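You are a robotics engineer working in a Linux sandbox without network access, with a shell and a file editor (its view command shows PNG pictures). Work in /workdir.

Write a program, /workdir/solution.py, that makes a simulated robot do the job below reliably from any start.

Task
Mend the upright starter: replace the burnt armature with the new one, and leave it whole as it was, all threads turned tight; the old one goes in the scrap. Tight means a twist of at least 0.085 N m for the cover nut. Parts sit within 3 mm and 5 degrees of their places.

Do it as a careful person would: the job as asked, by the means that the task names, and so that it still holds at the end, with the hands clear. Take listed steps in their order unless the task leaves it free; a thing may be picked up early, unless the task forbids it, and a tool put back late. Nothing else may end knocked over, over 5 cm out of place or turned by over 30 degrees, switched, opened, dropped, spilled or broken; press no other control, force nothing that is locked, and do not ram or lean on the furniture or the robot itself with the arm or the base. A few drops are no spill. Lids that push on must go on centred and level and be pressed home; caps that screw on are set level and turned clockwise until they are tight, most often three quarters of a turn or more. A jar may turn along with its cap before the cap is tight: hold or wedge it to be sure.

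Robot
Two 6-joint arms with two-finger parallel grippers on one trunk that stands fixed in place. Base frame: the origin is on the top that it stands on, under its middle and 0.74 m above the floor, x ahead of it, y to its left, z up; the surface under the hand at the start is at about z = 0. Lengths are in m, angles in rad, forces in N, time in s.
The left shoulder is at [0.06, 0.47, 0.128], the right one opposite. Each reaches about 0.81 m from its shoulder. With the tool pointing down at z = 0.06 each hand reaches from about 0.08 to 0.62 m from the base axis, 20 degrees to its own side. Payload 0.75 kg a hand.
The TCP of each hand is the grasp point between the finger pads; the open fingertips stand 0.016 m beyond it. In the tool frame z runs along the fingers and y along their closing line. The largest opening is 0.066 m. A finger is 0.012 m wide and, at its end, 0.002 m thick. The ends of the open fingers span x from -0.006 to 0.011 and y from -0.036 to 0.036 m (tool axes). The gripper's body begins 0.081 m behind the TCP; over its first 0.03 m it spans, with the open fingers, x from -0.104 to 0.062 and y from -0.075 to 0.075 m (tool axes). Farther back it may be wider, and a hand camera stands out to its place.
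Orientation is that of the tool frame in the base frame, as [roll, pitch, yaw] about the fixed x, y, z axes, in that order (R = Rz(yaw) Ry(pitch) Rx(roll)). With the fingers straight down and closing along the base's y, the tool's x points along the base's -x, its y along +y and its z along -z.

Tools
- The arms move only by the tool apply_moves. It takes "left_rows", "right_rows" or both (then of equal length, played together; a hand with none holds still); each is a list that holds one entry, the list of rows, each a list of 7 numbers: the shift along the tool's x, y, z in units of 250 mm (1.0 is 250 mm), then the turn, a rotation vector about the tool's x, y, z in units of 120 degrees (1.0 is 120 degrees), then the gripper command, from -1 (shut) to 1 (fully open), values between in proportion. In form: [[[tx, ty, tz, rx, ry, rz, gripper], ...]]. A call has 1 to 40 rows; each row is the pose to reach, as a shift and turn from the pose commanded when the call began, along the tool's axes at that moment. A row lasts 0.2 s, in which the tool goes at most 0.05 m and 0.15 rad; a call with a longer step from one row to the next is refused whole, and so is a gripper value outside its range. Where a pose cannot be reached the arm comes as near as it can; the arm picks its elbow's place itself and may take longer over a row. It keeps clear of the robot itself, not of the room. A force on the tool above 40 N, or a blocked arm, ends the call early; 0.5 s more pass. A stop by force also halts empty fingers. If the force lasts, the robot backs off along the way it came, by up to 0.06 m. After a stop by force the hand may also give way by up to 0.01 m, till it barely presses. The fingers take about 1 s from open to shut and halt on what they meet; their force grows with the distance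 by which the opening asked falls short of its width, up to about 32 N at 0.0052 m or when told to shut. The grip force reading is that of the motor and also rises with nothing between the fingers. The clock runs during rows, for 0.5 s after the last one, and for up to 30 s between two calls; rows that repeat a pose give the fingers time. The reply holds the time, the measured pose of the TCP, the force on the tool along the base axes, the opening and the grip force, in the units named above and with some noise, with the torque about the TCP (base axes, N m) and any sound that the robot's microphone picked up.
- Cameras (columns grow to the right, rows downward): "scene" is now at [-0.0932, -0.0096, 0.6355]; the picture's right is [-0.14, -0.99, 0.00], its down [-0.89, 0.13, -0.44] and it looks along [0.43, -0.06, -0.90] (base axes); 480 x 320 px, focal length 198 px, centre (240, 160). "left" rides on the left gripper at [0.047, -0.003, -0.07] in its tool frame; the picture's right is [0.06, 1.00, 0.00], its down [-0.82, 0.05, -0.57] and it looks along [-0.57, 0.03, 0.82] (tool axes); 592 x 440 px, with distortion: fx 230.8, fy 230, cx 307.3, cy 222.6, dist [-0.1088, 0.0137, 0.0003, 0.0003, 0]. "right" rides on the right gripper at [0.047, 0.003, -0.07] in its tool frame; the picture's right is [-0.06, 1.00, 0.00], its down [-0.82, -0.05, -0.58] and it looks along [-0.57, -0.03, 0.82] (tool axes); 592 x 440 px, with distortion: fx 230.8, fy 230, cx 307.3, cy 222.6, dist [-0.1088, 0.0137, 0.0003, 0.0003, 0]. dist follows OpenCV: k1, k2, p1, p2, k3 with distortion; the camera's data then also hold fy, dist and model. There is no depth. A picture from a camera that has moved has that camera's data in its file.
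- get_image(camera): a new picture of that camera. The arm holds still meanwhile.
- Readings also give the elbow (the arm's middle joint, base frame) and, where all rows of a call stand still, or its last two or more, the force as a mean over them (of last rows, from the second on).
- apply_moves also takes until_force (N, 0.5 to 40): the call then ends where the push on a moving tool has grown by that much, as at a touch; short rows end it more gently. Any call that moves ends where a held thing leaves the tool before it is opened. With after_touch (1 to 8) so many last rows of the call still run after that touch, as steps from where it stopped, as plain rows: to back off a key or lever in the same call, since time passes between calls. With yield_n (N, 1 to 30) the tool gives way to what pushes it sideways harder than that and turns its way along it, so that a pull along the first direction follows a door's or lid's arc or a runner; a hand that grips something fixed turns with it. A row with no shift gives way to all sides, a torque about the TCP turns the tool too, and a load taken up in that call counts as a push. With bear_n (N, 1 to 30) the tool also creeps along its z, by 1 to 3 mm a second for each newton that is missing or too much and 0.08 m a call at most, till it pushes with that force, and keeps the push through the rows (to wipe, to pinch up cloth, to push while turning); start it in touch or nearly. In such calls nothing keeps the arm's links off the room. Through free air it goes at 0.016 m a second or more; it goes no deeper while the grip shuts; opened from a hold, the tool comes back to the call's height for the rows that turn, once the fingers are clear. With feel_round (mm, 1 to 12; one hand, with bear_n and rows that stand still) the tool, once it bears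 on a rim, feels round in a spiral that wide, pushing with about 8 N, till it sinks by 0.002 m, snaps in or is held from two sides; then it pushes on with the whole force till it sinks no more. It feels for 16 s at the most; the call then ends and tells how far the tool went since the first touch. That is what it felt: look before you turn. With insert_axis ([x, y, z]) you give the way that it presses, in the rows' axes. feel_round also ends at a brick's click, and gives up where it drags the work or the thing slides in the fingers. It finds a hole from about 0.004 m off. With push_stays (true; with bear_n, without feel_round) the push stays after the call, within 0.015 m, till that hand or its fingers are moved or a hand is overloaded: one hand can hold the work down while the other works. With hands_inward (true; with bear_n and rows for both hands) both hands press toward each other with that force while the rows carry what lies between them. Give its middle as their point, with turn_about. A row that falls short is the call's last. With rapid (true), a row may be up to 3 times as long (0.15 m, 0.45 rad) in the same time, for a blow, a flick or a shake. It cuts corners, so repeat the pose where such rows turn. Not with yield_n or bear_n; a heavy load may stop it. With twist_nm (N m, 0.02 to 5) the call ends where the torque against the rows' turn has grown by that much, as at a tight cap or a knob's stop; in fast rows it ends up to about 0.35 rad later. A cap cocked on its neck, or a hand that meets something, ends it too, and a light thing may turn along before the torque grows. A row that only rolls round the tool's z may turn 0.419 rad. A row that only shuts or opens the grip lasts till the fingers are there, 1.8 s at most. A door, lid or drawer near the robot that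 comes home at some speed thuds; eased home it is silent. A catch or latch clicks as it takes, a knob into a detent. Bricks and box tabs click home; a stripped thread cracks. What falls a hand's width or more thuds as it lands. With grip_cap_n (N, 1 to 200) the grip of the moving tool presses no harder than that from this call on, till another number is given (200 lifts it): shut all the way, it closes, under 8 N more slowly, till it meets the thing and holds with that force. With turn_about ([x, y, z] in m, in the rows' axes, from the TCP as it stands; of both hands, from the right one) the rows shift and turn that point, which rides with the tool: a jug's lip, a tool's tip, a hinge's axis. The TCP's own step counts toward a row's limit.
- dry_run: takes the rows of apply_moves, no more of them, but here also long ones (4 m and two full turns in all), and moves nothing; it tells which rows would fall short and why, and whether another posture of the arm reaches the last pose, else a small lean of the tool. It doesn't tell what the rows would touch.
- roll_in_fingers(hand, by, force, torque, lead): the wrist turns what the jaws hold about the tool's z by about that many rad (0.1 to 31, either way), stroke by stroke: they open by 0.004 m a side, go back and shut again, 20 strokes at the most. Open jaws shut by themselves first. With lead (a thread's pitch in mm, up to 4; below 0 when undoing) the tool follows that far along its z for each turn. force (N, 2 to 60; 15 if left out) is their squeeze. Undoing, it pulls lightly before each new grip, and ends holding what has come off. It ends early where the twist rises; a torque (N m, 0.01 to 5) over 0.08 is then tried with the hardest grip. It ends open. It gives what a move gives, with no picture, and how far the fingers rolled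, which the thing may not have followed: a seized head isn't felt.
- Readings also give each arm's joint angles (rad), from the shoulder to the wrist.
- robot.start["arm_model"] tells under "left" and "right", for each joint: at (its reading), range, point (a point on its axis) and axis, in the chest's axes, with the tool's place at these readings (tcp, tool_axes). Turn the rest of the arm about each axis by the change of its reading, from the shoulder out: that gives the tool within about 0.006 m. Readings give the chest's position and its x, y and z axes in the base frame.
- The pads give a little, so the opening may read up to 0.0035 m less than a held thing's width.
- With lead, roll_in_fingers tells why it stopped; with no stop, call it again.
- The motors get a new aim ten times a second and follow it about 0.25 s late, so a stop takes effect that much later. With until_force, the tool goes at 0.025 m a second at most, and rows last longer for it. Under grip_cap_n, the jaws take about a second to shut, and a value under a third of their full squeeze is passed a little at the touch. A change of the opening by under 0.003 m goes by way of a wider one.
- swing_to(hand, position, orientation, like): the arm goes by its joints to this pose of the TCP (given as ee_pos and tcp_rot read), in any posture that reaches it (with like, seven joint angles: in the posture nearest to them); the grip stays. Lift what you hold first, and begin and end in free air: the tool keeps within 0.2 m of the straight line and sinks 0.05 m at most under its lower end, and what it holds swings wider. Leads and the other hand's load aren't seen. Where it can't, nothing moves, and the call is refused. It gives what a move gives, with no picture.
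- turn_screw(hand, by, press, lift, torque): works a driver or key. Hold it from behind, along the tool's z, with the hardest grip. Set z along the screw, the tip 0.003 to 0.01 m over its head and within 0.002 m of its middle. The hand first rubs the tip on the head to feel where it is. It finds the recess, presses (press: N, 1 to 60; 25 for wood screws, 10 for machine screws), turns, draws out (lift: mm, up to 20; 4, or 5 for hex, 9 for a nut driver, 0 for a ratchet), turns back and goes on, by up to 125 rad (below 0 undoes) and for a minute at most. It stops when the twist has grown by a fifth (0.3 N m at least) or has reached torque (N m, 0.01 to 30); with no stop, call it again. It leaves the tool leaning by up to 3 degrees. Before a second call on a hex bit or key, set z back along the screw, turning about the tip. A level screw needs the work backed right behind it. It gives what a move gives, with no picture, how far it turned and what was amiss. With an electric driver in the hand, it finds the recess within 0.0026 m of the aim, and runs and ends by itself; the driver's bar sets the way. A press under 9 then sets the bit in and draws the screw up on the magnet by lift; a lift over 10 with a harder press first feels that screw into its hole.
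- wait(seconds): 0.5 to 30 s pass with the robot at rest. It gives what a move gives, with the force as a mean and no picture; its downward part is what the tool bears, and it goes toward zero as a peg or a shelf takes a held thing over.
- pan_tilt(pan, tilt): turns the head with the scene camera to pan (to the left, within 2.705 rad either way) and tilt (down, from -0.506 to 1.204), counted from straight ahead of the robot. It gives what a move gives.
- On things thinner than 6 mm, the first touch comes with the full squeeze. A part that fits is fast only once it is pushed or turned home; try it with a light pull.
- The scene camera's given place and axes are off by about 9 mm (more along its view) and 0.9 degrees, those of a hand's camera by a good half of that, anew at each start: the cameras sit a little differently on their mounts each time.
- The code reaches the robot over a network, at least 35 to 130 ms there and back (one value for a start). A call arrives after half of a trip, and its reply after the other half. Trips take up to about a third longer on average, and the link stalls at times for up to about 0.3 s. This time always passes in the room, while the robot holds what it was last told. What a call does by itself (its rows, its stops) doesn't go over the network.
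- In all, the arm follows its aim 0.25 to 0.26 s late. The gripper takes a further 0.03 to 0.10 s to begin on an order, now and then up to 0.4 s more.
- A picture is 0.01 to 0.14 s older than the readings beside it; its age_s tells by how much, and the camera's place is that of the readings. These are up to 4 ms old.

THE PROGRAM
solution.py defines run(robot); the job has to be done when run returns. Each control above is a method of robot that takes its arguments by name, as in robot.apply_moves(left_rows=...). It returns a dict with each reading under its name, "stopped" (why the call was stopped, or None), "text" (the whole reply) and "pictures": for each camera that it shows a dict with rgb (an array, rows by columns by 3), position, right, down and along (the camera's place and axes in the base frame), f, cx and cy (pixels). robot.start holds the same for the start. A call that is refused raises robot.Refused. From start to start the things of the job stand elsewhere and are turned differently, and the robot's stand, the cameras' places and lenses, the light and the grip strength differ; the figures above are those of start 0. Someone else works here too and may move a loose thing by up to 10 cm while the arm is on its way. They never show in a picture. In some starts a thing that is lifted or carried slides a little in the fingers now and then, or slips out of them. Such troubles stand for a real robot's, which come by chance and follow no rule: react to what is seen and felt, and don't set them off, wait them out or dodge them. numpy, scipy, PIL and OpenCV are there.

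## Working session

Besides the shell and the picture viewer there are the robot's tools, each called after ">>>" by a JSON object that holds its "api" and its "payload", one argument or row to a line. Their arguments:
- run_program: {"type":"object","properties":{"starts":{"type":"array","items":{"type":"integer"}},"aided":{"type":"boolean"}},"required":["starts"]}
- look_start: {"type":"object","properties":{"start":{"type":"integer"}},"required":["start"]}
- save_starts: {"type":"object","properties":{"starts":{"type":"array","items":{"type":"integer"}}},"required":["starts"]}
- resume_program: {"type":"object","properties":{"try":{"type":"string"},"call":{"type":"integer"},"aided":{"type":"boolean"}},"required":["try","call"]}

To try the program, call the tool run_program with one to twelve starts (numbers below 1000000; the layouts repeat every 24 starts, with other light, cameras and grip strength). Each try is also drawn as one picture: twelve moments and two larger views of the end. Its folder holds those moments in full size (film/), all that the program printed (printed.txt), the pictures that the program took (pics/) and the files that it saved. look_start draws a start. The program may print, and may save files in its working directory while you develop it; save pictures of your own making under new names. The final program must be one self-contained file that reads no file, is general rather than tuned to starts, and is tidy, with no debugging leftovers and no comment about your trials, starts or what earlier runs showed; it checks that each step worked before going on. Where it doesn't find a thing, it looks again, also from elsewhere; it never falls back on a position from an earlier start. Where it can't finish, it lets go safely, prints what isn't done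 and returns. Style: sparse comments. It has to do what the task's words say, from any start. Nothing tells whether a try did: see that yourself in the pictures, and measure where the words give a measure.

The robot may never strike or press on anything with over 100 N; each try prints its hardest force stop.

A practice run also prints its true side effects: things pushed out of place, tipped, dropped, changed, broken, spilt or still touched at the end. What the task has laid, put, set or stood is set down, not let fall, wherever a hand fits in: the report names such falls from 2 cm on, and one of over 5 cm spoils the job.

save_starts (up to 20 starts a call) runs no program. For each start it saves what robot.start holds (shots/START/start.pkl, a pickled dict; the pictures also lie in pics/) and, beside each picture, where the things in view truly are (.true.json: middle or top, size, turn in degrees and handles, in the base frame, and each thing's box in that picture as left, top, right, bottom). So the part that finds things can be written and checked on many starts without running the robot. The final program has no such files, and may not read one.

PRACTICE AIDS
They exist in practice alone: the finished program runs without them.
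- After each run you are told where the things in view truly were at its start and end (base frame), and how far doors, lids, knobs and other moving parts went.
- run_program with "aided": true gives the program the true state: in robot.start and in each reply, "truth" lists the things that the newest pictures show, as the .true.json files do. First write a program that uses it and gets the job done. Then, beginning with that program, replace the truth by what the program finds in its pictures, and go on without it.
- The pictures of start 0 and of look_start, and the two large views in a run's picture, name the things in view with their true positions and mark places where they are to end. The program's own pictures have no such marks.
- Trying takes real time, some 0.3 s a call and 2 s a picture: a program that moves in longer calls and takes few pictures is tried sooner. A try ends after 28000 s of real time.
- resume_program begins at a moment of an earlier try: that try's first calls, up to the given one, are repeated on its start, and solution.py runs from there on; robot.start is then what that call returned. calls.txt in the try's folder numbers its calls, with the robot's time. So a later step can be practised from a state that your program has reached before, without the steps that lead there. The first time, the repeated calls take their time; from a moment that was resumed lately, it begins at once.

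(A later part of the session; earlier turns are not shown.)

```bash
cd /workdir/src; cat e_room.py f_job.py
```

```text
# ---------------------------------------------------------------- clearance

def hand_points():
    """Points on the left finger when shut, and on the gripper's body."""
    tip = np.array([(-2, 0, 16.5), (9, 0, 16.5), (-2, 2.5, 16.5), (9, 2.5, 16.5)])
    heel = np.array([(-24, 6, -45), (21, 6, -45), (-24, 25, -45), (21, 26, -45)])
    ends = [tip + (heel - tip) * t for t in np.linspace(0, 1, 14) ** 1.3]
    finger = [end[i] + (end[i + 1] - end[i]) * t for end in ends for i in (0, 2) for t in (0, 0.33, 0.67, 1)]
    finger = np.vstack([finger, lattice([-24, -9, 6, 21], [6, 18, 30], [-54, -63, -72, -81])])
    body = [lattice([-30, -15, 0, 15, 30], np.arange(-72, 73, 12), [-84, -112]),
            lattice([30, 45, 60], [-18, -6, 6, 18], [-61, -76, -91, -112]),
            lattice([-105, -88, -70, -50], [-22, -7, 7, 22], [-96, -116, -137]),
            lattice([-32, 0, 32], [-42, -14, 14, 42], [-135, -160, -185, -210])]
    return finger * MM, np.vstack(body) * MM


FINGER, BODY = hand_points()


class Room:
    """The things that a hand must keep clear of, as (shape, pose, margin)."""

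    def __init__(self, things, floor):
        self.floor = floor
        frame = Shape()
        frame.cylinder(60, 0, 30, x=15)
        frame.cylinder(32, 30, 650, x=10)
        things = things + [(frame, np.eye(4), 0.01)]
        for y in (-470, 470):
            foot = Shape()
            foot.cylinder(105, 0, 85)
            foot.cylinder(60, 85, 170)
            things.append((foot, pose(np.array([60, y, 0]) * MM), 0.01))
        self.things = [(Shape((shape, T)).solids, T[:3, 3], shape.size(), margin) for shape, T, margin in things]

    def distance(self, points, radii):
        least = (points[:, 2] - radii).min() - self.floor
        for solids, centre, size, margin in self.things:
            near = norm(points - centre) < size + 0.04 + radii
            if near.any():
                P, r = points[near], radii[near] + margin
                least = min(least, *(((P @ N.T - d).max(1) - r).min() for N, d in solids))
        return min(least, 0.03)

    def clearance(self, arm, q, opening, load=np.zeros((0, 3))):
        """How much room the arm has at these readings, with points of a load in the tool frame."""
        T, finger = arm.tool(q), FINGER + opening / 2 * Y
        wrist, elbow = apply(T, -HAND * Z), arm.shoulder + rot(arm.sign * q[0] * Z) @ rot(q[1] * Y) @ UPPER
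        points = np.vstack([apply(T, np.vstack([finger, finger * [1, -1, 1], load, BODY])), np.linspace(wrist, elbow, 6)])
        return self.distance(points, np.repeat([0, 0.005, 0.045], [2 * len(finger) + len(load), len(BODY), 6]))

    def admits(self, arm, poses, opening, ease=0.0):
        """Whether the tool can pass through these poses; ease up to 1 asks for room to spare."""
        return arm.reaches(*poses, margin=0.01 + 0.12 * max(ease, 0)) and all(
            self.clearance(arm, arm.joints(T), opening) > 0.002 * ease for T in poses)

    def route(self, arm, goal, opening, load):
        """Joint angles to pass on the way to goal, with the arm drawn up as far as needed."""
        room = lambda q: self.clearance(arm, q, opening, load)
        ends = [(arm.tool(q), room(q)) for q in (arm.q, goal)]
        lifts, best = (0, 0.08, 0.18, 0.3, 0.45, 0.65), (-np.inf, None)
        for a, b in sorted(((a, b) for a in lifts for b in lifts), key=sum):
            stops = [arm.q, arm.drawn_up(arm.q, a), arm.drawn_up(goal, b), goal]
            spare = np.inf
            for q in (q for p in zip(stops, stops[1:]) for q in np.linspace(*p, int(norm(p[1] - p[0]) / 0.025) + 2)):
                T = arm.tool(q)
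                needed = min(0.025, *(there + 0.12 * norm(gap(E, T) * [1, 1, 0.3, 0.1, 0.1, 0.1]) for E, there in ends))
                low = apply(T, np.vstack([load, TIP * Z]))[:, 2].min() - min(
                    0.06, *(0.5 * norm(gap(E, T)[:2]) for E, _ in ends))
                spare = min(spare, room(q) - needed + 0.003, low + 0.003)
                if spare < min(best[0], 0):
                    break
            best = max(best, (spare, stops), key=first)
            if spare >= 0:
                break
        if best[0] < -0.02:
            raise Trouble(f"the {arm.side} arm finds no free way")
        return best[1]


# ---------------------------------------------------------------- grips

HOVER = 0.035
PAD, SWING = 96.5 * MM * Z, 60 * DEG


class Grip:
    """The ways that a part may sit in the tool, the opening to come with, and the readings when held."""

    def __init__(self, height, depth, tilts, wide, least, most, across=3.4, rolls=(0,), slopes=(0.7, 2)):
        self.wide, self.least, self.most, self.slopes = wide, least, most, slopes
        pad = pose(np.array([across * MM, 0, TIP - depth * MM]))
        self.holds = [pad @ inv(spin(roll * DEG) @ tipped(tilt, 0, height) @ pose(R=DOWN) @ spin(flip * np.pi))
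                      for roll, (flip, tilt) in product(rolls, tilts)]

    def holding(self, opening):
        return self.least < opening < self.most

    def suits(self, place):
        return self.slopes[0] < place[2, 2] < self.slopes[1]

    def swings(self, place):
        return self is COMMUTATOR_GRIP and place[2, 2] < 0.5


def both_ways(*tilts):
    return [(flip, tilt) for tilt in tilts for flip in (0, 1)]


LEANS = both_ways(0, 6, -6, 12, -12, 20, -20)
SLANTS = [(flip, -tilt) for tilts in ((30, 38, 22), (46, 14, 54)) for flip in (0, 1) for tilt in tilts]
NUT_GRIP = Grip(7, 3.5, [(0, 0)], 0.022, 0.008, 0.0135, across=0)
FALLEN_NUT_GRIP = Grip(9, -1, both_ways(-56, -62), 0.024, 0.008, 0.015, slopes=(-0.7, 0.7))
UPTURNED_NUT_GRIP = Grip(5, 3, both_ways(-150), 0.026, 0.008, 0.016, slopes=(-2, -0.7))
COVER_GRIP = Grip(8, 4, LEANS, OPEN, 0.047, 0.054)
PLATE_GRIP = Grip(8.6, 3, LEANS, 0.056, 0.039, 0.044)
COMMUTATOR_GRIP = Grip(PAD[2] / MM, 4.5, SLANTS, 0.0285, 0.0185, 0.024, slopes=(-0.3, 2))
CORE_GRIP = Grip(60, 6, both_ways(-90, -75, -105, -60, -120), 0.045, 0.033, 0.039, rolls=(0, 16, -16), slopes=(-0.5, 0.5))


def inclined(W, angle):
    """An armature lying at W, with its commutator raised by this angle and its low end resting."""
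    along = np.array([W[0, 2], W[1, 2], 0]) / norm(W[:2, 2])
    rise = max(18.3 * np.cos(angle) - 43 * np.sin(angle), 4.8 * np.cos(angle)) - 18.3
    return nudge(W, np.r_[rise * MM * Z, angle * np.cross(along, Z)])


# ---------------------------------------------------------------- seeing

class Thing:
    def __init__(self, name, shape, rests=(UPRIGHT,), margin=0.006):
        self.name, self.shape, self.rests, self.margin = name, shape, rests, margin
        self.pose = None

    def rest(self, T):
        return min(self.rests, key=lambda rest: abs(rest[2, 2] - T[2, 2]))

    def foot(self, T=None):
        """The frame on the table under it."""
        T = self.pose if T is None else T
        return T @ inv(self.rest(T))


class Part(Thing):
    """A part of the starter: it meets its guides at the height entry, and is free of the starter at clear."""

    def __init__(self, name, shape, grips, seat, entry, clear, turns=1, rests=(UPRIGHT,), weight=0.0):
        super().__init__(name, shape, rests)
        self.seat, self.entry, self.clear = pose(np.array(seat) * MM), entry * MM, clear * MM
        self.grips, self.turns, self.weight = grips, turns, weight

    def lift(self, place):
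        """How far it must rise from this place to hang clear."""
        return max(self.clear - place[2, 3], 0.012) if place[2, 2] > 0.7 and place[2, 3] > 0.026 else HOVER

    def way(self, place, grip, hold):
        """Tool poses from its rest at place till it hangs clear. An armature swings up between the fingers."""
        if not grip.swings(place):
            rise = self.lift(place)
            return [raised(place, z) @ inv(hold) for z in np.linspace(0, rise, int(rise / 0.04) + 2)]
        poses = [inclined(place, angle) for angle in np.linspace(0, SWING - np.arcsin(place[2, 2]), 7)]
        tools = [pose(apply(W, PAD) - apply(poses[-1], PAD)) @ poses[-1] @ inv(hold) for W in poses]
        return tools + [raised(tools[-1], 0.015)]

    def alike(self, T):
        """The poses in which it is as it is at T. Lying, its y axis is taken level."""
        if abs(T[2, 2]) < 0.7:
            return [T @ spin(heading(-T[2, :2]))]
        return [T @ spin(2 * np.pi * k / self.turns) for k in range(self.turns)]


def table_places(xs, ys, pitch):
    return lattice(np.arange(*xs, pitch), np.arange(*ys, pitch), 0)


class Bench:
    """The robot, and what it knows of the things before it."""

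    def __init__(self, robot):
        self.robot, self.belief = robot, Belief()
        self.arms = [Arm(self, side) for side in ("left", "right")]
        self.nuts = [Part("cover nut", NUT, [NUT_GRIP, FALLEN_NUT_GRIP, UPTURNED_NUT_GRIP], (k * STUD_X, 0, NUT_Z),
                          STUD_TOP, 166, 12, NUT_RESTS) for k in (-1, 1)]
        self.cover = Part("end cover", COVER, [COVER_GRIP], (0, 0, COVER_Z), STUD_TOP - 20, 165)
        self.plate = Part("brush plate", PLATE, [PLATE_GRIP], (0, 0, PLATE_Z), STUD_TOP, 168, rests=[pose(4 * MM * Z)])
        self.burnt, self.new = (
            Part(name, shape, [CORE_GRIP, COMMUTATOR_GRIP], (0, 0, ARMATURE_Z), PLATE_Z, 125, 24, [LYING], 4.4)
            for name, shape in (("burnt armature", BURNT), ("new armature", NEW)))
        self.block, self.tray = Thing("block", BLOCK), Thing("scrap tray", TRAY, margin=0.004)
        self.leaflet = Thing("leaflet", LEAFLET, margin=0.01)
        self.fitted = [self.burnt, self.plate, self.cover, *self.nuts]
        self.things = [*self.fitted, self.new, self.block, self.tray, self.leaflet]
        self.head_error = np.zeros(3)
        self.bare = None

    def call(self, name, **arguments):
        reply = getattr(self.robot, name)(**arguments)
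        for arm in self.arms:
            arm.read(reply)
        return reply

    def picture(self, camera):
        return Picture(self.robot.get_image(camera=camera)["pictures"][camera])

    def where(self, thing):
        return self.belief.starter() @ thing.seat if thing in self.fitted else thing.pose

    def starter_shape(self):
        return Shape((HOUSING, UPRIGHT), *((part.shape, part.seat) for part in self.fitted))

    def room(self, without=None):
        """All obstacles but this one, which tells how high the table is there."""
        there = [thing for thing in self.things if thing is not without and self.where(thing) is not None]
        floor = without.foot()[2, 3] if without and without.pose is not None else 0
        return Room([(HOUSING, self.belief.starter(), 0.002)] + [
            (thing.shape, self.where(thing), 0.002 if thing in self.fitted else thing.margin) for thing in there],
            min(floor, 0))

    def travel(self, arm, goal):
        """Swing to a pose, or to joint angles, round whatever is in the way. The other arm makes room."""
        for other in self.arms:
            if other is not arm and norm(other.q - PARK) > 0.2:
                self.move(other, PARK)
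        self.move(arm, arm.joints(goal) if goal.ndim == 2 else goal)

    def move(self, arm, goal):
        if norm(goal - arm.q) > 0.003:
            arm.swing(*self.room().route(arm, goal, max(arm.opening, arm.grip), arm.burden())[1:])

    def overview(self, pan=-0.1, tilt=1.03):
        self.call("pan_tilt", pan=pan, tilt=tilt)
        picture = self.picture("scene")
        picture.camera[:3, 3] += self.head_error
        return picture

    def survey(self):
        """Find everything with the head camera, and learn both arms' errors at the starter."""
        for arm in self.arms:
            arm.sync()
            arm.swing(arm.q - 0.15 * np.eye(6)[1], PARK)
        starter = Thing("starter", self.starter_shape())
        sought = {starter: ((0.05, 0.55), (-0.35, 0.35), 0.012), self.new: ((0, 0.6), (-0.5, 0.4), 0.007),
                  self.block: ((0, 0.6), (-0.5, 0.25), 0.01), self.tray: ((0, 0.6), (-0.65, 0.3), 0.012),
                  self.leaflet: ((0.2, 0.7), (-0.3, 0.3), 0.015)}
        scores = dict.fromkeys(sought, 0.25)
        for view in ((-0.1, 1.03), (-0.45, 0.95), (0.25, 1.15)):
            picture = self.overview(*view)
            self.bare = self.bare or picture
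            for thing in [thing for thing in sought if scores[thing] < 0.5]:
                yaws = np.arange(-45, 46, 5) if thing is self.leaflet else np.arange(0, 360, 15)
                score, T = hunt(picture, thing.shape, thing.rests, table_places(*sought[thing]), 0.003, yaws * DEG)
                if score > scores[thing]:
                    scores[thing], thing.pose = score, flat(thing.foot(T)) @ thing.rest(T)
            if min(scores.values()) >= 0.5:
                break
        for thing in (starter, self.new, self.tray):
            if thing.pose is None:
                raise Trouble(f"the {thing.name} isn't found")
        self.belief.place_starter(starter.pose, 0.015, 2 * DEG)
        for arm in sorted(self.arms, key=lambda arm: -norm(arm.shoulder - starter.pose[:3, 3])):
            self.calibrate(arm)
        self.head_error = (self.belief.starter() - starter.pose)[:3, 3]
        self.bare.camera[:3, 3] += self.head_error
        for thing in self.things:
            if thing.pose is not None:
                thing.pose = pose(self.head_error) @ thing.pose

    def calibrate(self, arm):
        self.sight_fingers(arm)
        seen = 0
        for turn, pitch, roll, up in ((0, 0.25, 0, 0.1), (1.3, 0, 0.3, 0.07), (2.6, -0.3, 0, 0.06), (-0.2, 0, -0.3, 0.05),
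                                      (-1.3, 0.3, 0, 0.06), (-2.6, 0, 0, 0.05)):
            top, room = apply(self.belief.starter(), STUD_TOP * MM * Z), self.room()
            outward = heading(top - arm.shoulder)
            for lean in np.arange(0, 1, 0.15):
                R = rot(outward * Z) @ rot(-lean * Y) @ rot(turn * Z) @ rot(-pitch * Y) @ rot(roll * X) @ DOWN
                T = pose(top - R[:, 2] * (up + TIP), R)
                if arm.reaches(T, margin=0.06) and room.clearance(arm, arm.joints(T), OPEN) > 0.015:
                    self.travel(arm, T)
                    seen += self.sight(arm, arm.look())
                    break
        if seen < 2:
            raise Trouble(f"the {arm.side} hand's camera doesn't find the starter")

    def learn(self, picture, shape, predict, states, slack, least):
        """Fit a shape where the belief predicts it in the camera's frame, and correct the belief."""
        T, H = self.belief.linearise(predict, states)
        prior = H @ self.belief.P @ H.T + slack
        for widen in (2 * (np.trace(prior[:3, :3]) > 0.002 ** 2), 6):
            start = seek(picture, shape, T, widen * prior) if widen else None
            found, posterior, share = refine(picture, shape, T, prior, start)
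            self.report("learn", share, gap(T, found), prior)
            if share > least:
                self.belief.learn(H, prior, gap(T, found), posterior)
                return True
        return False

    def sight_fingers(self, arm):
        return self.learn(self.picture(arm.side), finger_shape(arm.opening), lambda: inv(arm.mount()),
                          arm.states[MOUNT], spread(0.3 * MM, 0.2 * DEG), 0.6)

    def sight(self, arm, picture):
        for shift, turn in ((0.15 * MM, 0.07 * DEG), (5 * MM, 3 * DEG)):
            self.belief.doubt_starter(shift, turn)
            if self.learn(picture, self.starter_shape(), lambda: inv(arm.tool() @ arm.mount()) @ self.belief.starter(),
                          [0, 1, 2, *arm.states], spread(0.15 * MM, 0.05 * DEG), 0.42):
                picture.camera = arm.tool() @ arm.mount()
                return True
        return False

    def fit(self, picture, thing, T, slack=0.002, tilt=0.4 * DEG):
        """Fit a loose thing near T. Gives how well it matches, and its pose."""
        picture = picture.behind(self.starter_shape(), self.belief.starter())
        doubt = pivoted(spread([0.008, 0.008, slack], [tilt, tilt, 5 * DEG]), (T - thing.foot(T))[:3, 3])
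        found, share = match(picture, thing.shape, T, doubt)
        likeness = picture.likeness(thing.shape, inv(picture.camera) @ found)
        self.report("spot " + thing.name, share, gap(T, found), doubt, likeness, found[2, 2])
        return share * (likeness >= 0), found

    def spot(self, picture, thing):
        """Find a loose thing near its known place. A part may also lean on something, or have toppled."""
        share, found = self.fit(picture, thing, thing.pose)
        if isinstance(thing, Part) and share < 0.68:
            others = [self.fit(picture, thing, thing.pose, 0.005, 10 * DEG)]
            places = thing.foot()[:3, 3] + table_places((-0.02, 0.021), (-0.02, 0.021), 0.002)
            for rest in thing.rests if len(thing.rests) > 1 else []:
                others.append(self.fit(picture, thing, hunt(picture, thing.shape, [rest], places, 0.002, tries=3)[1]))
            other = max(others, key=first)
            if other[0] > share + 0.06:
                share, found = other
        if share > 0.4:
            thing.pose = found
        return share > 0.4

    def sight_held(self, arm, picture, guided):
        """Fit the held part in the tool. On its guides it can't have turned far."""
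        tool, pad, shape = arm.tool(), np.array([0.0034, 0, TIP - 0.005]), arm.held.shape
        picture = picture.behind(self.starter_shape(), self.belief.starter())
        best = (0.35, None)
        for slide, pivot in [(0.002, 3 * DEG)] + [(0.006, 15 * DEG)] * (not guided):
            doubt = pivoted(spread([slide, 0.4 * MM, slide], [1 * DEG, pivot, 1.5 * DEG]), arm.hold[:3, 3] - pad)
            found, share = match(picture, shape, tool @ arm.hold, turned(doubt, tool[:3, :3]))
            self.report("held " + arm.held.name, share, gap(arm.hold, inv(tool) @ found), doubt)
            if share > best[0]:
                best = (share + 0.05, inv(tool) @ found)
            if share > 0.55:
                break
        if best[1] is not None:
            arm.hold = best[1]
        return best[1] is not None
```

```bash
cd /workdir/src; sed -n 1,330p g_job.py
```

```text
# ---------------------------------------------------------------- handling

LIGHT_GRIP = 10
LOOKOUTS = lattice([0.12, 0.28, 0.44], [-0.33, -0.11, 0.11, 0.33], 0)
PROBES = np.array([(0, 0), (0, 0), (1, 0), (-1, 0), (0, 1), (0, -1), (1.4, 1.4), (-1.4, -1.4), (1.4, -1.4), (-1.4, 1.4)])


class Hands(Bench):
    """Finding, taking and placing parts."""

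    def seats(self, part):
        return part.alike(self.belief.starter() @ part.seat)

    def free_places(self, part, rest=None):
        """Poses on bare table, away from all things."""
        xs, ys = np.arange(-0.05, 0.6, 0.005), np.arange(-0.5, 0.4, 0.005)
        grid = lattice(xs, ys, 0)
        seen = apply(inv(self.bare.camera), grid)
        bare = (self.bare.sample(self.bare.plain(), seen) > 0.5) & self.bare.shows(seen)
        bare = cv2.medianBlur(np.uint8(bare).reshape(len(ys), len(xs)), 3)
        free = 0.005 * cv2.distanceTransform(np.pad(bare, 1), cv2.DIST_L2, 5)[1:-1, 1:-1].ravel() + 0.005
        coarse = (grid[:, 0] > 0.03) & (abs(grid[:, 1]) < 0.3) & (np.round(grid[:, :2] / 0.005) % 4 == 0).all(1)
        grid, free = grid[coarse], free[coarse]
        things = [(HOUSING, self.belief.starter())] + [(thing.shape, thing.pose) for thing in self.others(part)]
        for shape, T in things:
            free = np.minimum(free, norm(grid[:, None, :2] - apply(T, shape.points())[:, :2]).min(1))
        need = min(0.05 if part in self.nuts else 0.075 if part.weight else 0.065, np.sort(free)[-40])
        rest = part.rests[0] if rest is None else rest
        return [pose(p) @ spin(a) @ rest for p in grid[free >= need] for a in np.arange(12) * 30 * DEG]

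    def others(self, part, within=np.inf):
        """The loose things round a part, nearest first."""
        here = np.zeros(3) if part.pose is None else part.foot()[:3, 3]
        distance = lambda thing: norm((apply(thing.pose, thing.shape.points()) - here)[:, :2]).min()
        loose = [thing for thing in self.things if thing.pose is not None and thing is not part]
        return sorted((thing for thing in loose if distance(thing) < within), key=distance)

    def ways(self, part, sources, targets, eases=(1, 0.4, 0)):
        """Arms, grips and holds that take a part from one of the sources to one of the targets, best first."""
        room = self.room(part)
        arms = sorted(self.arms, key=lambda arm: norm(arm.shoulder - self.where(part)[:3, 3]))
        grips = [grip for grip in part.grips if grip.suits(sources[0]) and (targets[0][2, 3] < 0.026 or grip.suits(UPRIGHT))]
        for ease, grip in product(eases, grips):
            for hold, arm in product(grip.holds, arms):
                fits = lambda place: room.admits(arm, part.way(place, grip, hold), grip.wide, ease)
                some = lambda places: filter(fits, places[::len(places) // 150 * 2 + 1])
                if next(some(sources), None) is not None and next(some(targets), None) is not None:
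                    yield from ((arm, grip, hold, source) for source in some(sources))

    def plan(self, part, targets):
        here = self.where(part)
        outward = here[:3, 3] - min((arm.shoulder for arm in self.arms), key=lambda at: norm(at - here[:3, 3]))
        sources = sorted(part.alike(here), key=lambda T: -T[:3, 0] @ outward)
        return next(self.ways(part, sources, targets), None) if targets else None

    def choose(self, arm, places):
        """The place for the held part that takes the least motion."""
        room, way = self.room(), lambda place: arm.held.way(place, arm.style, arm.hold)
        effort = lambda place: norm((arm.joints(way(place)[-1]) - arm.q) * [1, 1, 0.6, 0.4, 0.4, 0.15])
        for ease, place in product((1, 0.4, 0, -0.5, -1.5), sorted(places, key=effort)):
            if room.admits(arm, way(place), arm.style.wide, ease):
                return place
        raise Trouble(f"the {arm.held.name} can't be put in place as it is held")

    # Finding

    def find(self, arm, thing):
        picture = arm.look()
        if thing in self.fitted:
            if not self.sight(arm, picture):
                self.find_starter()
        elif not self.spot(picture, thing):
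            self.search(thing)

    def find_starter(self):
        for arm in self.arms:
            self.move(arm, PARK)
        x, y = self.belief.starter()[:2, 3]
        places = table_places((x - 0.13, x + 0.13), (y - 0.13, y + 0.13), 0.008)
        score, T = hunt(self.overview(), self.starter_shape(), [UPRIGHT], places, 0.003)
        if score < 0.3:
            raise Trouble("the starter isn't found")
        turn = wrap(heading(T[:3, 0]) - heading(self.belief.starter()[:3, 0]), np.pi)
        self.belief.place_starter(pose(T[:3, 3], self.belief.starter()[:3, :3]) @ spin(turn), 0.006, 2 * DEG)

    def look_over(self, place, heights=(0.17, 0.22, 0.27)):
        """Bring a hand's camera over this place. Gives the arm."""
        room = self.room()
        arms = sorted(self.arms, key=lambda arm: (bool(arm.held), norm(arm.shoulder - place)))
        for height, lean, arm in product(heights, (0, 0.3, -0.3, 0.6), arms):
            R = rot(heading(place - arm.shoulder) * Z) @ rot(-lean * Y) @ DOWN
            T = pose(place - R @ [0.02 - 0.3 * height, 0, height], R)
            if arm.reaches(T, margin=0.06) and room.clearance(arm, arm.joints(T), OPEN, arm.burden()) > 0.02:
                if not arm.held:
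                    arm.grip = OPEN
                self.travel(arm, T)
                return arm

    def guesses(self, thing, last):
        """Look round the last place, on the starter and all over the table. Yields likely poses of a thing."""
        top = apply(self.belief.starter(), PLATE_Z * MM * Z)
        for place in sorted([last, top, *LOOKOUTS], key=lambda at: norm((at - last)[:2]) - 0.04 * (at is top)):
            arm = self.look_over(place) if place is not top or isinstance(thing, Part) else None
            if arm and place is top:
                picture = arm.look()
                self.sight(arm, picture)
                seat = self.belief.starter() @ thing.seat
                score, T = max((self.fit(picture, thing, raised(seat, z), 0.004, 6 * DEG)
                                for z in np.arange(0, min(thing.entry - seat[2, 3] + 0.008, 0.05), 0.008)), key=first)
            elif arm:
                places = place + table_places((-0.15, 0.15), (-0.15, 0.15), thing.shape.size() / 25 + 0.003)
                picture = arm.look().behind(self.starter_shape(), self.belief.starter())
                score, T = hunt(picture, thing.shape, thing.rests, self.grounded(places, thing), 0.003, tries=6)
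                self.report("search " + thing.name, score, gap(pose(last), T), np.eye(6))
            if arm and score > 0.36:
                yield T

    def search(self, thing):
        """Find a loose thing that isn't where it was, and make sure of it from close by."""
        last, thing.pose = thing.pose, None
        try:
            for T in self.guesses(thing, flat(thing.foot(last))[:3, 3]):
                thing.pose = T @ spin(np.pi) if T[2, 2] > 0.7 and T[:3, 0] @ last[:3, 0] < 0 else T
                arm = self.look_over(thing.foot()[:3, 3], 0.06 + thing.shape.size() / 2 + np.arange(4) * 0.04)
                if arm and self.spot(arm.look(), thing):
                    last = thing.pose
                    return
                thing.pose = None
        finally:
            thing.pose = last
        raise Trouble(f"the {thing.name} isn't found")

    def grounded(self, places, thing):
        """Places raised onto what is there, without those that other parts take up."""
        for T, half, height in ((self.belief.starter(), (75, 58), 10.5), (self.tray.pose, (76, 51), 4)):
            if isinstance(thing, Part):
                places[(abs(apply(inv(T), places)[:, :2]) < np.array(half) * MM).all(1), 2] = height * MM
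        for other in self.others(thing):
            if isinstance(other, Part) and (other.shape is thing.shape or thing in self.nuts):
                places = places[norm((places - other.foot()[:3, 3])[:, :2]) > 0.014 + 0.012 * (other not in self.nuts)]
        return places

    def inspect(self, part):
        """Look closely at a loose part and the things round it, so that the hand may come nearer to them."""
        arm = self.look_over(part.foot()[:3, 3], (0.13, 0.17, 0.22))
        if arm:
            picture = arm.look()
            for thing in self.others(part, 0.12):
                if self.spot(picture, thing):
                    thing.margin = 0.003
            if not self.spot(picture, part):
                self.search(part)

    # Taking

    def approach(self, part, targets):
        """Bring open fingers round the part."""
        arm = grip = hold = None
        for _ in range(6):
            here = self.where(part)
            if not (arm and grip.suits(here) and self.room(part).admits(arm, part.way(here, grip, hold), grip.wide)):
                plan = self.plan(part, targets)
                if plan is None:
                    raise Trouble(f"no hand can move the {part.name}")
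                arm, grip, hold, here = plan
                if part in self.fitted:
                    part.seat = inv(self.belief.starter()) @ here
                else:
                    part.pose = here
            arm.grip = grip.wide
            self.travel(arm, raised(part.way(here, grip, hold)[0], min(HOVER, part.lift(here))))
            over = arm.q
            self.find(arm, part)
            if norm(gap(here, self.where(part)) * [1, 1, 1, 0.03, 0.03, 0.03]) < 0.0035 and norm(arm.q - over) < 0.02:
                T = part.way(self.where(part), grip, hold)[0]
                arm.glide(raised(T, 0.01), T, step=0.005)
                arm.settle(T, within=0.7 * MM)
                self.trace(arm, "round " + part.name, T)
                if norm(gap(T, arm.tool())[:3]) < 0.003:
                    return arm, grip, hold
                arm.glide(raised(arm.tool(), HOVER), free=False)
        raise Trouble(f"the fingers don't get round the {part.name}")

    def take(self, part, targets):
        arm, grip, hold = self.approach(part, targets)
        place = self.where(part)
        if grip is FALLEN_NUT_GRIP:
            arm.lower(0.014, step=0.003, lag=0.004)
            arm.relax()
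            hold = inv(raised(place @ inv(hold), -0.003)) @ place
        arm.fingers(0, LIGHT_GRIP if grip.swings(place) else 200)
        self.possess(arm, part, grip, hold)
        path = part.way(place, grip, hold)[1:]
        if grip.swings(place):
            arm.glide(*path[:-1], step=0.005, free=False)
            arm.fingers(0)
            path = path[-1:]
        arm.glide(*path, step=0.005, free=False)
        self.trace(arm, "lifted", path[-1])
        self.watch(arm)
        return arm

    def fetch(self, part, targets):
        """Take a loose part so that it can go to one of the targets, and first make that possible."""
        for attempt in range(5):
            if self.plan(part, targets):
                break
            if attempt:
                self.make_way(part, targets)
            else:
                self.inspect(part)
        return self.take(part, targets)

    def make_way(self, part, targets):
        """Lay a part where or how it is easier to take, or else move a part that is next to it."""
        free = self.free_places(part)
        choices = [[way[-1] for way in islice(self.ways(part, free, targets, eases=(0.5,)), 60)], free]
        if part in self.nuts:
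            choices += [self.free_places(part, lean) for lean in NUT_LEANS]
        moves = [(part, places) for places in choices]
        moves += [(other, self.free_places(other)) for other in self.others(part, 0.08) if isinstance(other, Part)]
        for part, places in moves:
            if self.plan(part, places):
                return self.lay(self.take(part, places), places)

    def possess(self, arm, part, grip, hold):
        self.trace(arm, "pinched")
        if not grip.holding(arm.opening):
            raise Trouble(f"the fingers miss the {part.name}")
        arm.held, arm.style, arm.hold, arm.load, part.pose = part, grip, hold, part.weight, None
        if part in self.fitted:
            self.fitted.remove(part)

    def watch(self, arm, strict=False, guided=False):
        """See how the held part sits in the fingers. Gives the picture of what is round it."""
        if arm.opening < EMPTY or strict and not arm.style.holding(arm.opening):
            raise Trouble(f"the {arm.held.name} has slipped")
        picture = arm.look()
        if not self.sight_held(arm, picture, guided) and strict:
            raise Trouble(f"the {arm.held.name} isn't seen in the hand")
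        return picture.behind(arm.held.shape, arm.tool() @ arm.hold)

    # Placing

    def carry(self, arm, places, above=0.0):
        """Bring the held part over one of these places. Gives that place and a picture from there."""
        for _ in range(4):
            place, hold = self.choose(arm, places), arm.hold
            self.travel(arm, raised(arm.held.way(place, arm.style, hold)[-1], above))
            picture = self.watch(arm)
            if norm(gap(hold, arm.hold)[3:]) < 4 * DEG:
                return place, picture
        raise Trouble(f"the {arm.held.name} doesn't keep still in the fingers")

    def lay(self, arm, places):
        self.put_down(arm, self.carry(arm, places)[0])

    def put_down(self, arm, place):
        part = arm.held
        path = part.way(place, arm.style, arm.hold)[::-1]
        arm.glide(*path[:-1], raised(path[-1], 0.007), step=0.006, free=False)
        arm.hold = inv(path[-1]) @ place
        height = gap(path[-1], arm.tool())[2]
        arm.lower(height + 0.01, step=0.003, lag=0.003 if arm.style.swings(place) else 0.005, clear=height - 0.005)
        self.release(arm)
        part.pose = raised(flat(part.foot()), min(part.foot()[2, 3], 0.008)) @ part.rest(part.pose)
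        self.find(arm, part)

    def release(self, arm):
        part, arm.load = arm.held, 0.0
        arm.relax()
        pose_left = arm.tool() @ arm.hold
        arm.fingers(arm.style.wide)
        arm.held, part.pose = None, pose_left
        arm.glide(raised(arm.tool(), min(HOVER, part.lift(part.pose))), step=0.006)

    def insert(self, arm):
        """Lower the held part onto its seat, feeling round where it is stopped on the way."""
        part = arm.held
        place, picture = self.carry(arm, self.seats(part))
        part.seat = inv(self.belief.starter()) @ place
        if not self.sight(arm, picture):
            self.find_starter()
            raise Trouble("the starter isn't where it was")
        rise = top = part.entry - part.seat[2, 3] + 0.003
        for probe in PROBES * (2 * MM if part.weight else 0.8 * MM):
            aim = lambda: pose(np.r_[probe, rise]) @ self.belief.starter() @ part.seat @ inv(arm.hold)
            arm.glide(aim(), step=0.005)
            self.sight(arm, self.watch(arm, strict=True, guided=rise < top))
            arm.settle(aim(), point=arm.hold[:3, 3])
            self.trace(arm, "aimed", aim())
            arm.lower(rise + 0.008, step=0.0045)
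            self.watch(arm, guided=True)
            short = gap(self.belief.starter() @ part.seat, arm.tool() @ arm.hold)[2]
            self.trace(arm, "short %.1f" % (short / MM))
            if short < (0.004 if part.weight else 0.002):
                self.release(arm)
                if self.stands(arm, part) > (0.004 if part.weight else 0.0025):
                    raise Trouble(f"the {part.name} doesn't sit in its place")
                self.fitted.append(part)
                part.pose = None
                return
            rise = min(short + 0.004, top)
        raise Trouble(f"the {part.name} doesn't go home")

    def stands(self, arm, part):
        """Look how far a part's highest side stands above its seat."""
        picture = arm.look()
        self.sight(arm, picture if part in self.fitted else picture.behind(part.shape, self.belief.starter() @ part.seat))
        picture.camera = arm.tool() @ arm.mount()
        seat = self.belief.starter() @ part.seat
        doubt = spread([0.8 * MM, 0.8 * MM, 2.5 * MM], [2 * DEG, 2 * DEG, 1.5 * DEG])
        found, share = match(picture.behind(HOUSING, self.belief.starter()), part.shape, seat, doubt)
        self.report("seated " + part.name, share, gap(seat, found), doubt)
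        off = gap(seat, found)
        return off[2] + norm(off[3:5]) * norm(part.shape.points()[:, :2]).max() if share > 0.35 else np.inf

    def recover(self):
        """After trouble: draw the hands up, find what they have lost and lay down what they hold."""
        for arm in self.arms:
            if norm(arm.q - PARK) < 0.2 and not arm.held:
                continue
            arm.sync()
            part, rise = arm.held, HOVER
            if part:
                arm.fingers(0)
                at = arm.tool() @ arm.hold
                if arm.opening < EMPTY:
                    arm.held, arm.load, part.pose = None, 0.0, flat(at) @ part.rests[0]
                elif norm(gap(self.belief.starter(), at)[:2]) < 0.05:
```

```bash
cd /workdir/src; sed -n 330,540p g_job.py; cat dev.py e8.py tl.py st.py t15.py util.py
```

```text
                elif norm(gap(self.belief.starter(), at)[:2]) < 0.05:
                    rise = part.clear - at[2, 3]
            elif arm.grip == 0:
                arm.fingers(min(arm.opening + 0.012, OPEN))
            if rise > 0 and arm.reaches(raised(arm.tool(), rise)):
                arm.glide(raised(arm.tool(), rise), step=0.005, free=False)
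            if arm.held:
                self.watch(arm)
                rests = part.rests[:1] if arm.style.suits(UPRIGHT) or part.weight else NUT_RESTS[1:]
                self.lay(arm, [place for rest in rests for place in self.free_places(part, rest)])
            elif part:
                self.search(part)


# ---------------------------------------------------------------- the job

PITCH, THREAD = 0.8 * MM, 5 * MM
FLAT = 60 * DEG
# Jaws that squeeze a nut's flats are forced apart by a twist of at least their force times this lever.
TIGHT, NUT_SQUEEZE, NUT_LEVER = 0.085, 28, 5 * MM


class Job(Hands):
    def steps(self):
        a, b = self.nuts
        return [("take the first nut off", self.set_aside, a), ("take the second nut off", self.set_aside, b),
                ("take the cover off", self.set_aside, self.cover), ("take the brush plate off", self.set_aside, self.plate),
                ("scrap the burnt armature", self.scrap, self.burnt), ("put the new armature in", self.install, self.new),
                ("put the brush plate on", self.install, self.plate), ("put the cover on", self.install, self.cover),
                ("screw the first nut on", self.run_down, a), ("screw the second nut on", self.run_down, b),
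                ("tighten the nuts", self.tighten, [b, a])]

    def persist(self, step, *arguments):
        for attempt in range(8):
            try:
                if attempt:
                    self.recover()
                return step(*arguments)
            except (Trouble, self.robot.Refused) as error:
                trouble = error
                self.complain(error)
        raise trouble

    def withdraw(self):
        """Let go of everything and park the arms."""
        for arm in self.arms:
            with suppress(Trouble, self.robot.Refused):
                if arm.held:
                    arm.lower(0.3, step=0.008)
            with suppress(Trouble, self.robot.Refused):
                if arm.held:
                    self.release(arm)
            with suppress(Trouble, self.robot.Refused):
                self.move(arm, PARK)

    def set_aside(self, part):
        if self.where(part)[2, 3] > 0.05:
            places = self.free_places(part)
            self.lay((self.unscrew if self.on_stud(part) else self.take)(part, places), places)

    def scrap(self, part):
        places = lambda: [raised(flat(self.tray.pose), 4 * MM) @ spin(a * DEG) @ LYING for a in (0, 180, 12, -12, 168, 192)]
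        arm = None
        for _ in range(6):
            if part.pose is not None and (abs(apply(inv(self.tray.pose), part.foot()[:3, 3])) < [0.055, 0.04, 0.012]).all():
                return
            if not (arm and arm.held):
                arm = (self.take if part in self.fitted else self.fetch)(part, places())
            place, picture = self.carry(arm, places(), above=0.03)
            before = self.tray.pose
            if not self.spot(picture, self.tray):
                self.search(self.tray)
            elif norm(gap(before, self.tray.pose)[:2]) < 0.008:
                self.put_down(arm, place)
        raise Trouble("the burnt armature isn't in the scrap tray")

    def install(self, part):
        if part not in self.fitted and not self.on_stud(part):
            self.insert(self.fetch(part, self.seats(part)))

    # Nuts

    def on_stud(self, nut):
        """Whether it is a nut on its stud, where it may also have fallen back."""
        if nut in self.nuts and nut.pose is not None and nut.pose[2, 2] > 0.98:
            if (abs(gap(self.belief.starter() @ nut.seat, nut.pose)[:3]) < 0.003).all():
                self.fitted.append(nut)
                nut.pose = None
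        return nut in self.nuts and nut in self.fitted

    def grip_nut(self, arm, nut, start, across=0.0, force=200):
        """Grip a nut by its flats, with the wrist rolled to about start."""
        hold = pose(across * X) @ NUT_GRIP.holds[0]
        back = FLAT * np.trunc((start - arm.rolled()) / FLAT + 0.1 * np.sign(start))
        for turn in (back, -np.sign(start) * FLAT / 3, -np.sign(start) * FLAT / 3):
            if arm.grip != NUT_GRIP.wide:
                arm.fingers(NUT_GRIP.wide)
            if turn:
                arm.roll(turn)
            T = pose(self.where(nut)[:3, 3]) @ spin(heading((arm.tool() @ hold)[:3, 0])) @ inv(hold)
            arm.settle(T, within=0.8 * MM, height=0.8 * MM, twist=2 * DEG)
            arm.fingers(0, force)
            if arm.opening < 0.0108:
                break
        if not NUT_GRIP.holding(arm.opening):
            raise Trouble("the fingers miss the cover nut")

    def turn_nut(self, arm, nut, angle, **options):
        """Turn the gripped nut clockwise. Gives whether the twist rose."""
        start = arm.rolled()
        stopped = arm.roll(angle, **options)
        self.shift_nut(nut, -PITCH * (arm.rolled() - start) / (2 * np.pi))
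        self.trace(arm, "turned %.0f" % ((arm.rolled() - start) / DEG))
        return stopped

    def shift_nut(self, nut, height):
        nut.seat[2, 3] = np.clip(nut.seat[2, 3] + height, NUT_Z * MM, NUT_Z * MM + THREAD)

    def leave_nut(self, arm, nut):
        """Let go of a nut, and check that it has gone down as far as it was turned."""
        arm.relax()
        arm.fingers(NUT_GRIP.wide)
        arm.glide(raised(arm.tool(), 0.025))
        height = self.stands(arm, nut)
        if 0.002 < height < np.inf:
            self.shift_nut(nut, height - 0.001)
            raise Trouble("the cover nut hasn't gone down")

    def unscrew(self, nut, places):
        """Undo a nut till a light pull lifts it, and take it off."""
        arm, grip, hold = self.approach(nut, places)
        pull = 0.0045
        for _ in range(16):
            self.grip_nut(arm, nut, 160 * DEG)
            self.turn_nut(arm, nut, -FLAT * np.trunc((arm.rolled() + 165 * DEG) / FLAT))
            if nut.seat[2, 3] > NUT_Z * MM + THREAD - 1e-5:
                T = raised(arm.tool(), pull)
                arm.glide(T, step=0.002, free=False, relax=False)
                self.trace(arm, "pulled", T)
                if T[2, 3] - arm.tool()[2, 3] < pull / 2:
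                    self.possess(arm, nut, grip, hold)
                    arm.glide(raised(arm.tool(), nut.clear - (arm.tool() @ hold)[2, 3]), step=0.005, free=False)
                    self.watch(arm)
                    return arm
                arm.relax()
                pull = min(pull + 0.002, 0.0105)
        raise Trouble("the cover nut doesn't come off")

    def run_down(self, nut):
        """Put a nut on and turn it till it almost bears: tightened alone, it would tip the cover."""
        self.install(nut)
        arm, *_ = self.approach(nut, self.seats(nut))
        left = lambda: (nut.seat[2, 3] - NUT_Z * MM - 0.3 * MM) / PITCH * 2 * np.pi
        while left() > 20 * DEG:
            self.grip_nut(arm, nut, -160 * DEG)
            if self.turn_nut(arm, nut, min(left(), 160 * DEG - arm.rolled()), twist_nm=0.06):
                break
        self.leave_nut(arm, nut)
        if left() > 2.5 * 2 * np.pi:
            self.set_aside(nut)
            raise Trouble("the cover nut jams on its thread")

    def snug(self, nut):
        """Turn a nut till its flats force the jaws apart. Gives the angle that this took."""
        arm, *_ = self.approach(nut, self.seats(nut))
        for stroke in range(14):
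            self.grip_nut(arm, nut, -50 * DEG, across=1.5 * MM, force=NUT_SQUEEZE)
            flats = arm.opening
            for step in range(8):
                self.turn_nut(arm, nut, 10 * DEG, step=0.1)
                flats = min(flats, arm.opening)
                if flats < 0.0097:
                    break
                if flats < 0.0108 and arm.opening > flats + 0.0005 and arm.squeeze * NUT_LEVER > TIGHT:
                    nut.seat[2, 3] = NUT_Z * MM
                    self.leave_nut(arm, nut)
                    return (8 * stroke + step + 1) * 10 * DEG
        self.leave_nut(arm, nut)
        raise Trouble("the cover nut doesn't get tight")

    def tighten(self, nuts):
        """Tighten the nuts by turns, till one has stayed tight while the other was turned."""
        for k in range(6):
            if self.snug(nuts[k % 2]) < 55 * DEG and k >= 2:
                return
        raise Trouble("the cover nuts don't stay tight")


def run(robot):
    job = Job(robot)
    steps = [("find the starter and its parts", job.survey), *job.steps()]
    try:
        while steps:
            job.persist(*steps[0][1:])
            steps.pop(0)
    except (Trouble, robot.Refused) as trouble:
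        print(f"Stopped: {trouble}. Not done: {'; '.join(map(first, steps))}.")
        with suppress(Trouble, robot.Refused):
            job.recover()
    job.withdraw()
import pickle, time, base64, zlib
import builtins,re
OUT=[]
def print(*a,loud=False):
    t=re.sub(' +',' ',' '.join(map(str,a))).replace('[ ','[').replace(' ]',']'); OUT.append(t)
    if loud or LOUD or 'TROUBLE' in t or 'heard' in t: builtins.print(t)
LOUD=True
np.set_printoptions(precision=2, suppress=True, linewidth=190)
LOG=[]
GR=[None,NUT_GRIP,COVER_GRIP,PLATE_GRIP,COMMUTATOR_GRIP,CORE_GRIP,FALLEN_NUT_GRIP,UPTURNED_NUT_GRIP]
def dots(pic,items,name,s=2):
    im=cv2.resize(pic.rgb,None,fx=s,fy=s,interpolation=cv2.INTER_CUBIC)
    for k,(sh,T) in enumerate(items):
        for u,v in pic.contour(sh,T)[1]: cv2.circle(im,(int(((u+.5)*s-.5)*16),int(((v+.5)*s-.5)*16)),12,[(0,255,0),(255,0,255),(0,255,255),(255,255,0)][k%4],-1,cv2.LINE_AA,4)
    cv2.imwrite(name,im[::-1,::-1,::-1],[cv2.IMWRITE_JPEG_QUALITY,88])
class Dev(globals().get('Job',Bench)):
    n=0; truth=None
    def __init__(self,robot):
        super().__init__(robot); self.reply=robot.start
    def call(self,name,**k):
        r=super().call(name,**k); self.n+=1; self.reply=r
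        LOG.append(('call',self.n,name,k,{a:b for a,b in r.items() if a not in('pictures',)}))
        if r['stopped']: print(self.n,'STOPPED',r['stopped'][:110])
        for l in r['text'].split('\n'):
            if 'heard' in l or 'short' in l: print(self.n,'TEXT',l[:150])
        return r
    def picture(self,cam):
        r=self.robot.get_image(camera=cam); self.n+=1; self.truth=r.get('truth')
        LOG.append(('pic',self.n,cam,{k:v for k,v in r['pictures'][cam].items() if k!='rgb'},r.get('truth'),self.snap()))
        return Picture(r['pictures'][cam])
    def note(self,arm,start,at,way,run,cmd,free):
        LOG.append(('move',self.n,arm.side,start,at,way,run,cmd,arm.q.copy(),free,arm.friction.copy(),arm.load))
    def report(self,tag,share,d,S,*more):
        print(self.n,tag,'%.2f m %.0f'%(share,d@np.linalg.solve(S,d)),d[:3]*1e3,d[3:]/DEG,*['%.2f'%v for v in more])
    def say(self,arm,tag,T=None):
        r=self.reply; s=arm.side; now=arm.tool()
        e='' if T is None else 'err %s %s'%(gap(T,now)[:3]*1e3,gap(T,now)[3:]/DEG)
        print(self.n,tag,s[0],'t',r['t'],e,'F',r[s+'_ft_force'],'T',r[s+'_torque'],'op',arm.opening,'ff',r[s+'_finger_force'])
    def trace(self,arm,tag,T=None):
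        r=self.reply; s=arm.side; now=arm.tool()
        e='' if T is None else 'err %s %s'%(np.round(gap(T,now)[:3]*1e3,1),np.round(gap(T,now)[3:]/DEG,1))
        print(self.n,' ',tag,s[0],'z %.1f'%((now@arm.hold if arm.held else now)[2,3]*1e3),e,'F',r[s+'_ft_force'],'Tz',arm.twist,'op',arm.opening)
    def persist(self,step,*a):
        self.mark('%s %d'%(step.__name__,self.things.index(a[0]) if a and a[0] in self.things else 0)); super().persist(step,*a)
    def mend(self,k=0):
        if not k: self.persist(self.survey)
        for s in self.steps()[k:]: self.persist(*s[1:])
    def complain(self,e): print(self.n,'TROUBLE',e)
    def tr(self,name): return [(t['centre'],t['yaw'],t['tilt']) for t in self.truth or [] if name in t['name'] and 'centre' in t]
    def snap(self):
        ix=lambda t:None if t is None else self.things.index(t)
        return pickle.loads(pickle.dumps(dict(n=self.n,x=self.belief.x,P=self.belief.P.astype(np.float32) if 0 else self.belief.P,head=self.head_error,fitted=[ix(t) for t in self.fitted],
            things=[{k:v for k,v in vars(t).items() if k in('pose','seat','margin')} for t in self.things],
            arms=[dict({k:v for k,v in vars(a).items() if k in('friction','doubt','grip','command','hold','load','q','opening')},held=ix(a.held),style=GR.index(a.style)) for a in self.arms])))
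    def unsnap(self,s):
        self.n=s['n']; self.belief.x,self.belief.P,self.head_error=s['x'].copy(),s['P'].copy(),s['head']; self.fitted=[self.things[i] for i in s['fitted']]
        for t,v in zip(self.things,s['things']): vars(t).update({k:x for k,x in v.items() if k!='rest'})
        for a,v in zip(self.arms,s['arms']): vars(a).update(v); a.held=None if v['held'] is None else self.things[v['held']]; a.style=GR[v.get('style',0)]
    def mark(self,name,extra=None):
        s=self.snap(); s['extra']=extra; s['bare']=self.bare and zlib.compress(pickle.dumps((np.packbits(self.bare.plain()>0),self.bare.camera,self.bare.f,self.bare.centre))); LOG.append(('mark',self.n,name,s)); print(self.n,'MARK',name,'t',self.reply['t'])
def restore(robot,text):
    s=pickle.loads(zlib.decompress(base64.b64decode(text))); job=Dev(robot); job.unsnap(s); job.extra=s.get('extra')
    if s.get('bare'):
        m,c,f,ce=pickle.loads(zlib.decompress(s['bare'])); b=job.bare=Picture(dict(rgb=np.zeros((320,480,3),np.uint8),f=f[0],cx=ce[0],cy=ce[1],position=c[:3,3],right=c[:3,0],down=c[:3,1],along=c[:3,2])); b.plain=lambda:np.float32(np.unpackbits(m).reshape(320,480))
    return job
def run(robot):
    try: main(robot)
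    finally: pickle.dump(LOG,open('log.pkl','wb')); open('out.txt','w').write('\n'.join(OUT)+'\n')
def main(robot):
    global LOUD; LOUD=False
    job=Dev(robot)
    try: job.mend(); print('DONE',loud=True)
    except Trouble as e: print('FAILED',e,loud=True)
    except Exception:
        import traceback; print('CRASH',traceback.format_exc()[-700:],loud=True); return
    for arm in job.arms: job.move(arm,PARK)
    job.mark('end'); job.overview()
from util import *
from solution import *
def rect(pic,T,u,v,o,ur,vr,s=8):
    a=np.arange(ur[0],ur[1],1/s); b=np.arange(vr[1],vr[0],-1/s); P=(np.array(o)+a[None,:,None]*u+b[:,None,None]*v)*MM
    im=cv2.remap(pic.rgb[...,::-1].copy(),pic.project(apply(T,P)).astype(np.float32),None,cv2.INTER_CUBIC); im=(255*(im/255)**.75).astype(np.uint8)
    for x in range(-100,130,10):
        X_=int((x-ur[0])*s); Y_=int((vr[1]-x)*s); cv2.putText(im,str(x),(X_+2,10),0,.35,(0,255,0)); cv2.putText(im,str(x),(0,Y_-2),0,.35,(0,255,0))
    for x in range(-100,130,5):
        for y in range(-100,170,5): cv2.circle(im,(int((x-ur[0])*s),int((vr[1]-y)*s)),1,(0,255,0),-1)
    return im
class FakeRobot:
    def __init__(s,k=0): s.start=pickle.load(open(f'/workdir/shots/{k%24}/start.pkl','rb'))
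def at(run,n):
    """job, arm, picture as they were when picture n was taken"""
    f,e=pics(run)[n]; job=Dev(FakeRobot()); job.unsnap(e[5]); job.picture=lambda c:Picture(data(f,e)); job.truth=e[4]
    if e[2]=='scene':
        p=job.picture(0); p.camera[:3,3]+=job.head_error; return job,None,p
    A=job.arms[e[2]=='right']; return job,A,A.look()
sys.path.insert(0,'/workdir/tools')
from lay2 import things
found=pickle.load(open('/workdir/tmp/found.pkl','rb'))
def layout(k):
    T=things(k); o={}
    for n in ('starter housing','new armature','armature block','scrap tray','starter leaflet'):
        F=found[k,n]; yaw=heading(F[:3,0])
        if n in T:
            y=T[n]['yaw']*DEG+(np.pi/2 if n in('new armature','starter leaflet') else 0); y=yaw+wrap(y-yaw,np.pi); o[n]=pose((*T[n]['centre'][:2],0),rot(y*Z))
            if 'leaf' in n: o[n]=o[n]@pose((-.0965,0,0))
        else: o[n]=pose((*F[:2,3],0),rot(yaw*Z))
    job=Dev(FakeRobot(k)); job.belief.place_starter(o['starter housing'],.001,.01)
    job.new.pose=o['new armature']@LYING; job.block.pose=o['armature block']; job.tray.pose=o['scrap tray']; job.leaflet.pose=o['starter leaflet']
    return job
from util import *
import base64,zlib
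r,name=sys.argv[1:3]; s=[e for e in log(r) if e[0]=='mark' and e[2]==name][-1][3]
open('/workdir/src/state.py','w').write('STATE="%s"\n'%base64.b64encode(zlib.compress(pickle.dumps(s))).decode()); print('call',s['n'])
from tl import *
import time
for k in range(24):
    job=layout(k); job.fitted=[]; t0=time.time(); p=job.plan(job.new,job.seats(job.new))
    print(k,p and (p[0].side,GR.index(p[1]),[i for i,h in enumerate(p[1].holds) if h is p[2]]),'%.1f'%(time.time()-t0))
import sys,glob,pickle,os,cv2,numpy as np
sys.path.insert(0,'/workdir')
def rundir(r): return sorted(glob.glob(f'/workdir/runs/{r}*'))[0]
def log(r): return pickle.load(open(rundir(r)+'/log.pkl','rb'))
def pics(r):
    P=[e for e in log(r) if e[0]=='pic']; F=[f for f in sorted(glob.glob(rundir(r)+'/pics/*.png'),key=lambda f:int(os.path.basename(f).split('_')[0])) if not os.path.basename(f).startswith('000')]
    F=F[len(F)-len(P):]
    return {e[1]:(f,e) for e,f in zip(P,F)}
def data(f,e): d=dict(e[3]); d['rgb']=cv2.imread(f)[...,::-1].copy(); return d
def tile(ims,cols,fn='/workdir/tmp/a.png'):
    h=max(i.shape[0] for i in ims); w=max(i.shape[1] for i in ims); W=np.zeros(((len(ims)+cols-1)//cols*h,cols*w,3),np.uint8)
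    for k,i in enumerate(ims): W[k//cols*h:k//cols*h+i.shape[0],k%cols*w:k%cols*w+i.shape[1]]=i
    cv2.imwrite(fn,W)
def label(im,t):
    im=np.ascontiguousarray(im); cv2.putText(im,str(t),(3,14),0,.5,(0,255,0),1); return im
if __name__=='__main__':
    # util.py run cols scale crop|- n n n ...
    if os.path.exists('/workdir/tmp/a.png'): os.remove('/workdir/tmp/a.png')
    r,cols,s,c=sys.argv[1:5]; P=pics(r); ims=[]
    for n in (sys.argv[5:] or P):
        f,e=P[int(n)]; im=cv2.imread(f)
        if c!='-': x0,y0,x1,y1=map(int,c.split(',')); im=im[y0:y1,x0:x1]
        im=cv2.resize(im,None,fx=float(s),fy=float(s),interpolation=cv2.INTER_CUBIC if float(s)>1 else cv2.INTER_AREA)
        ims.append(label(im if e[2]=='scene' else im[::-1,::-1],n))
    tile(ims,int(cols))
```

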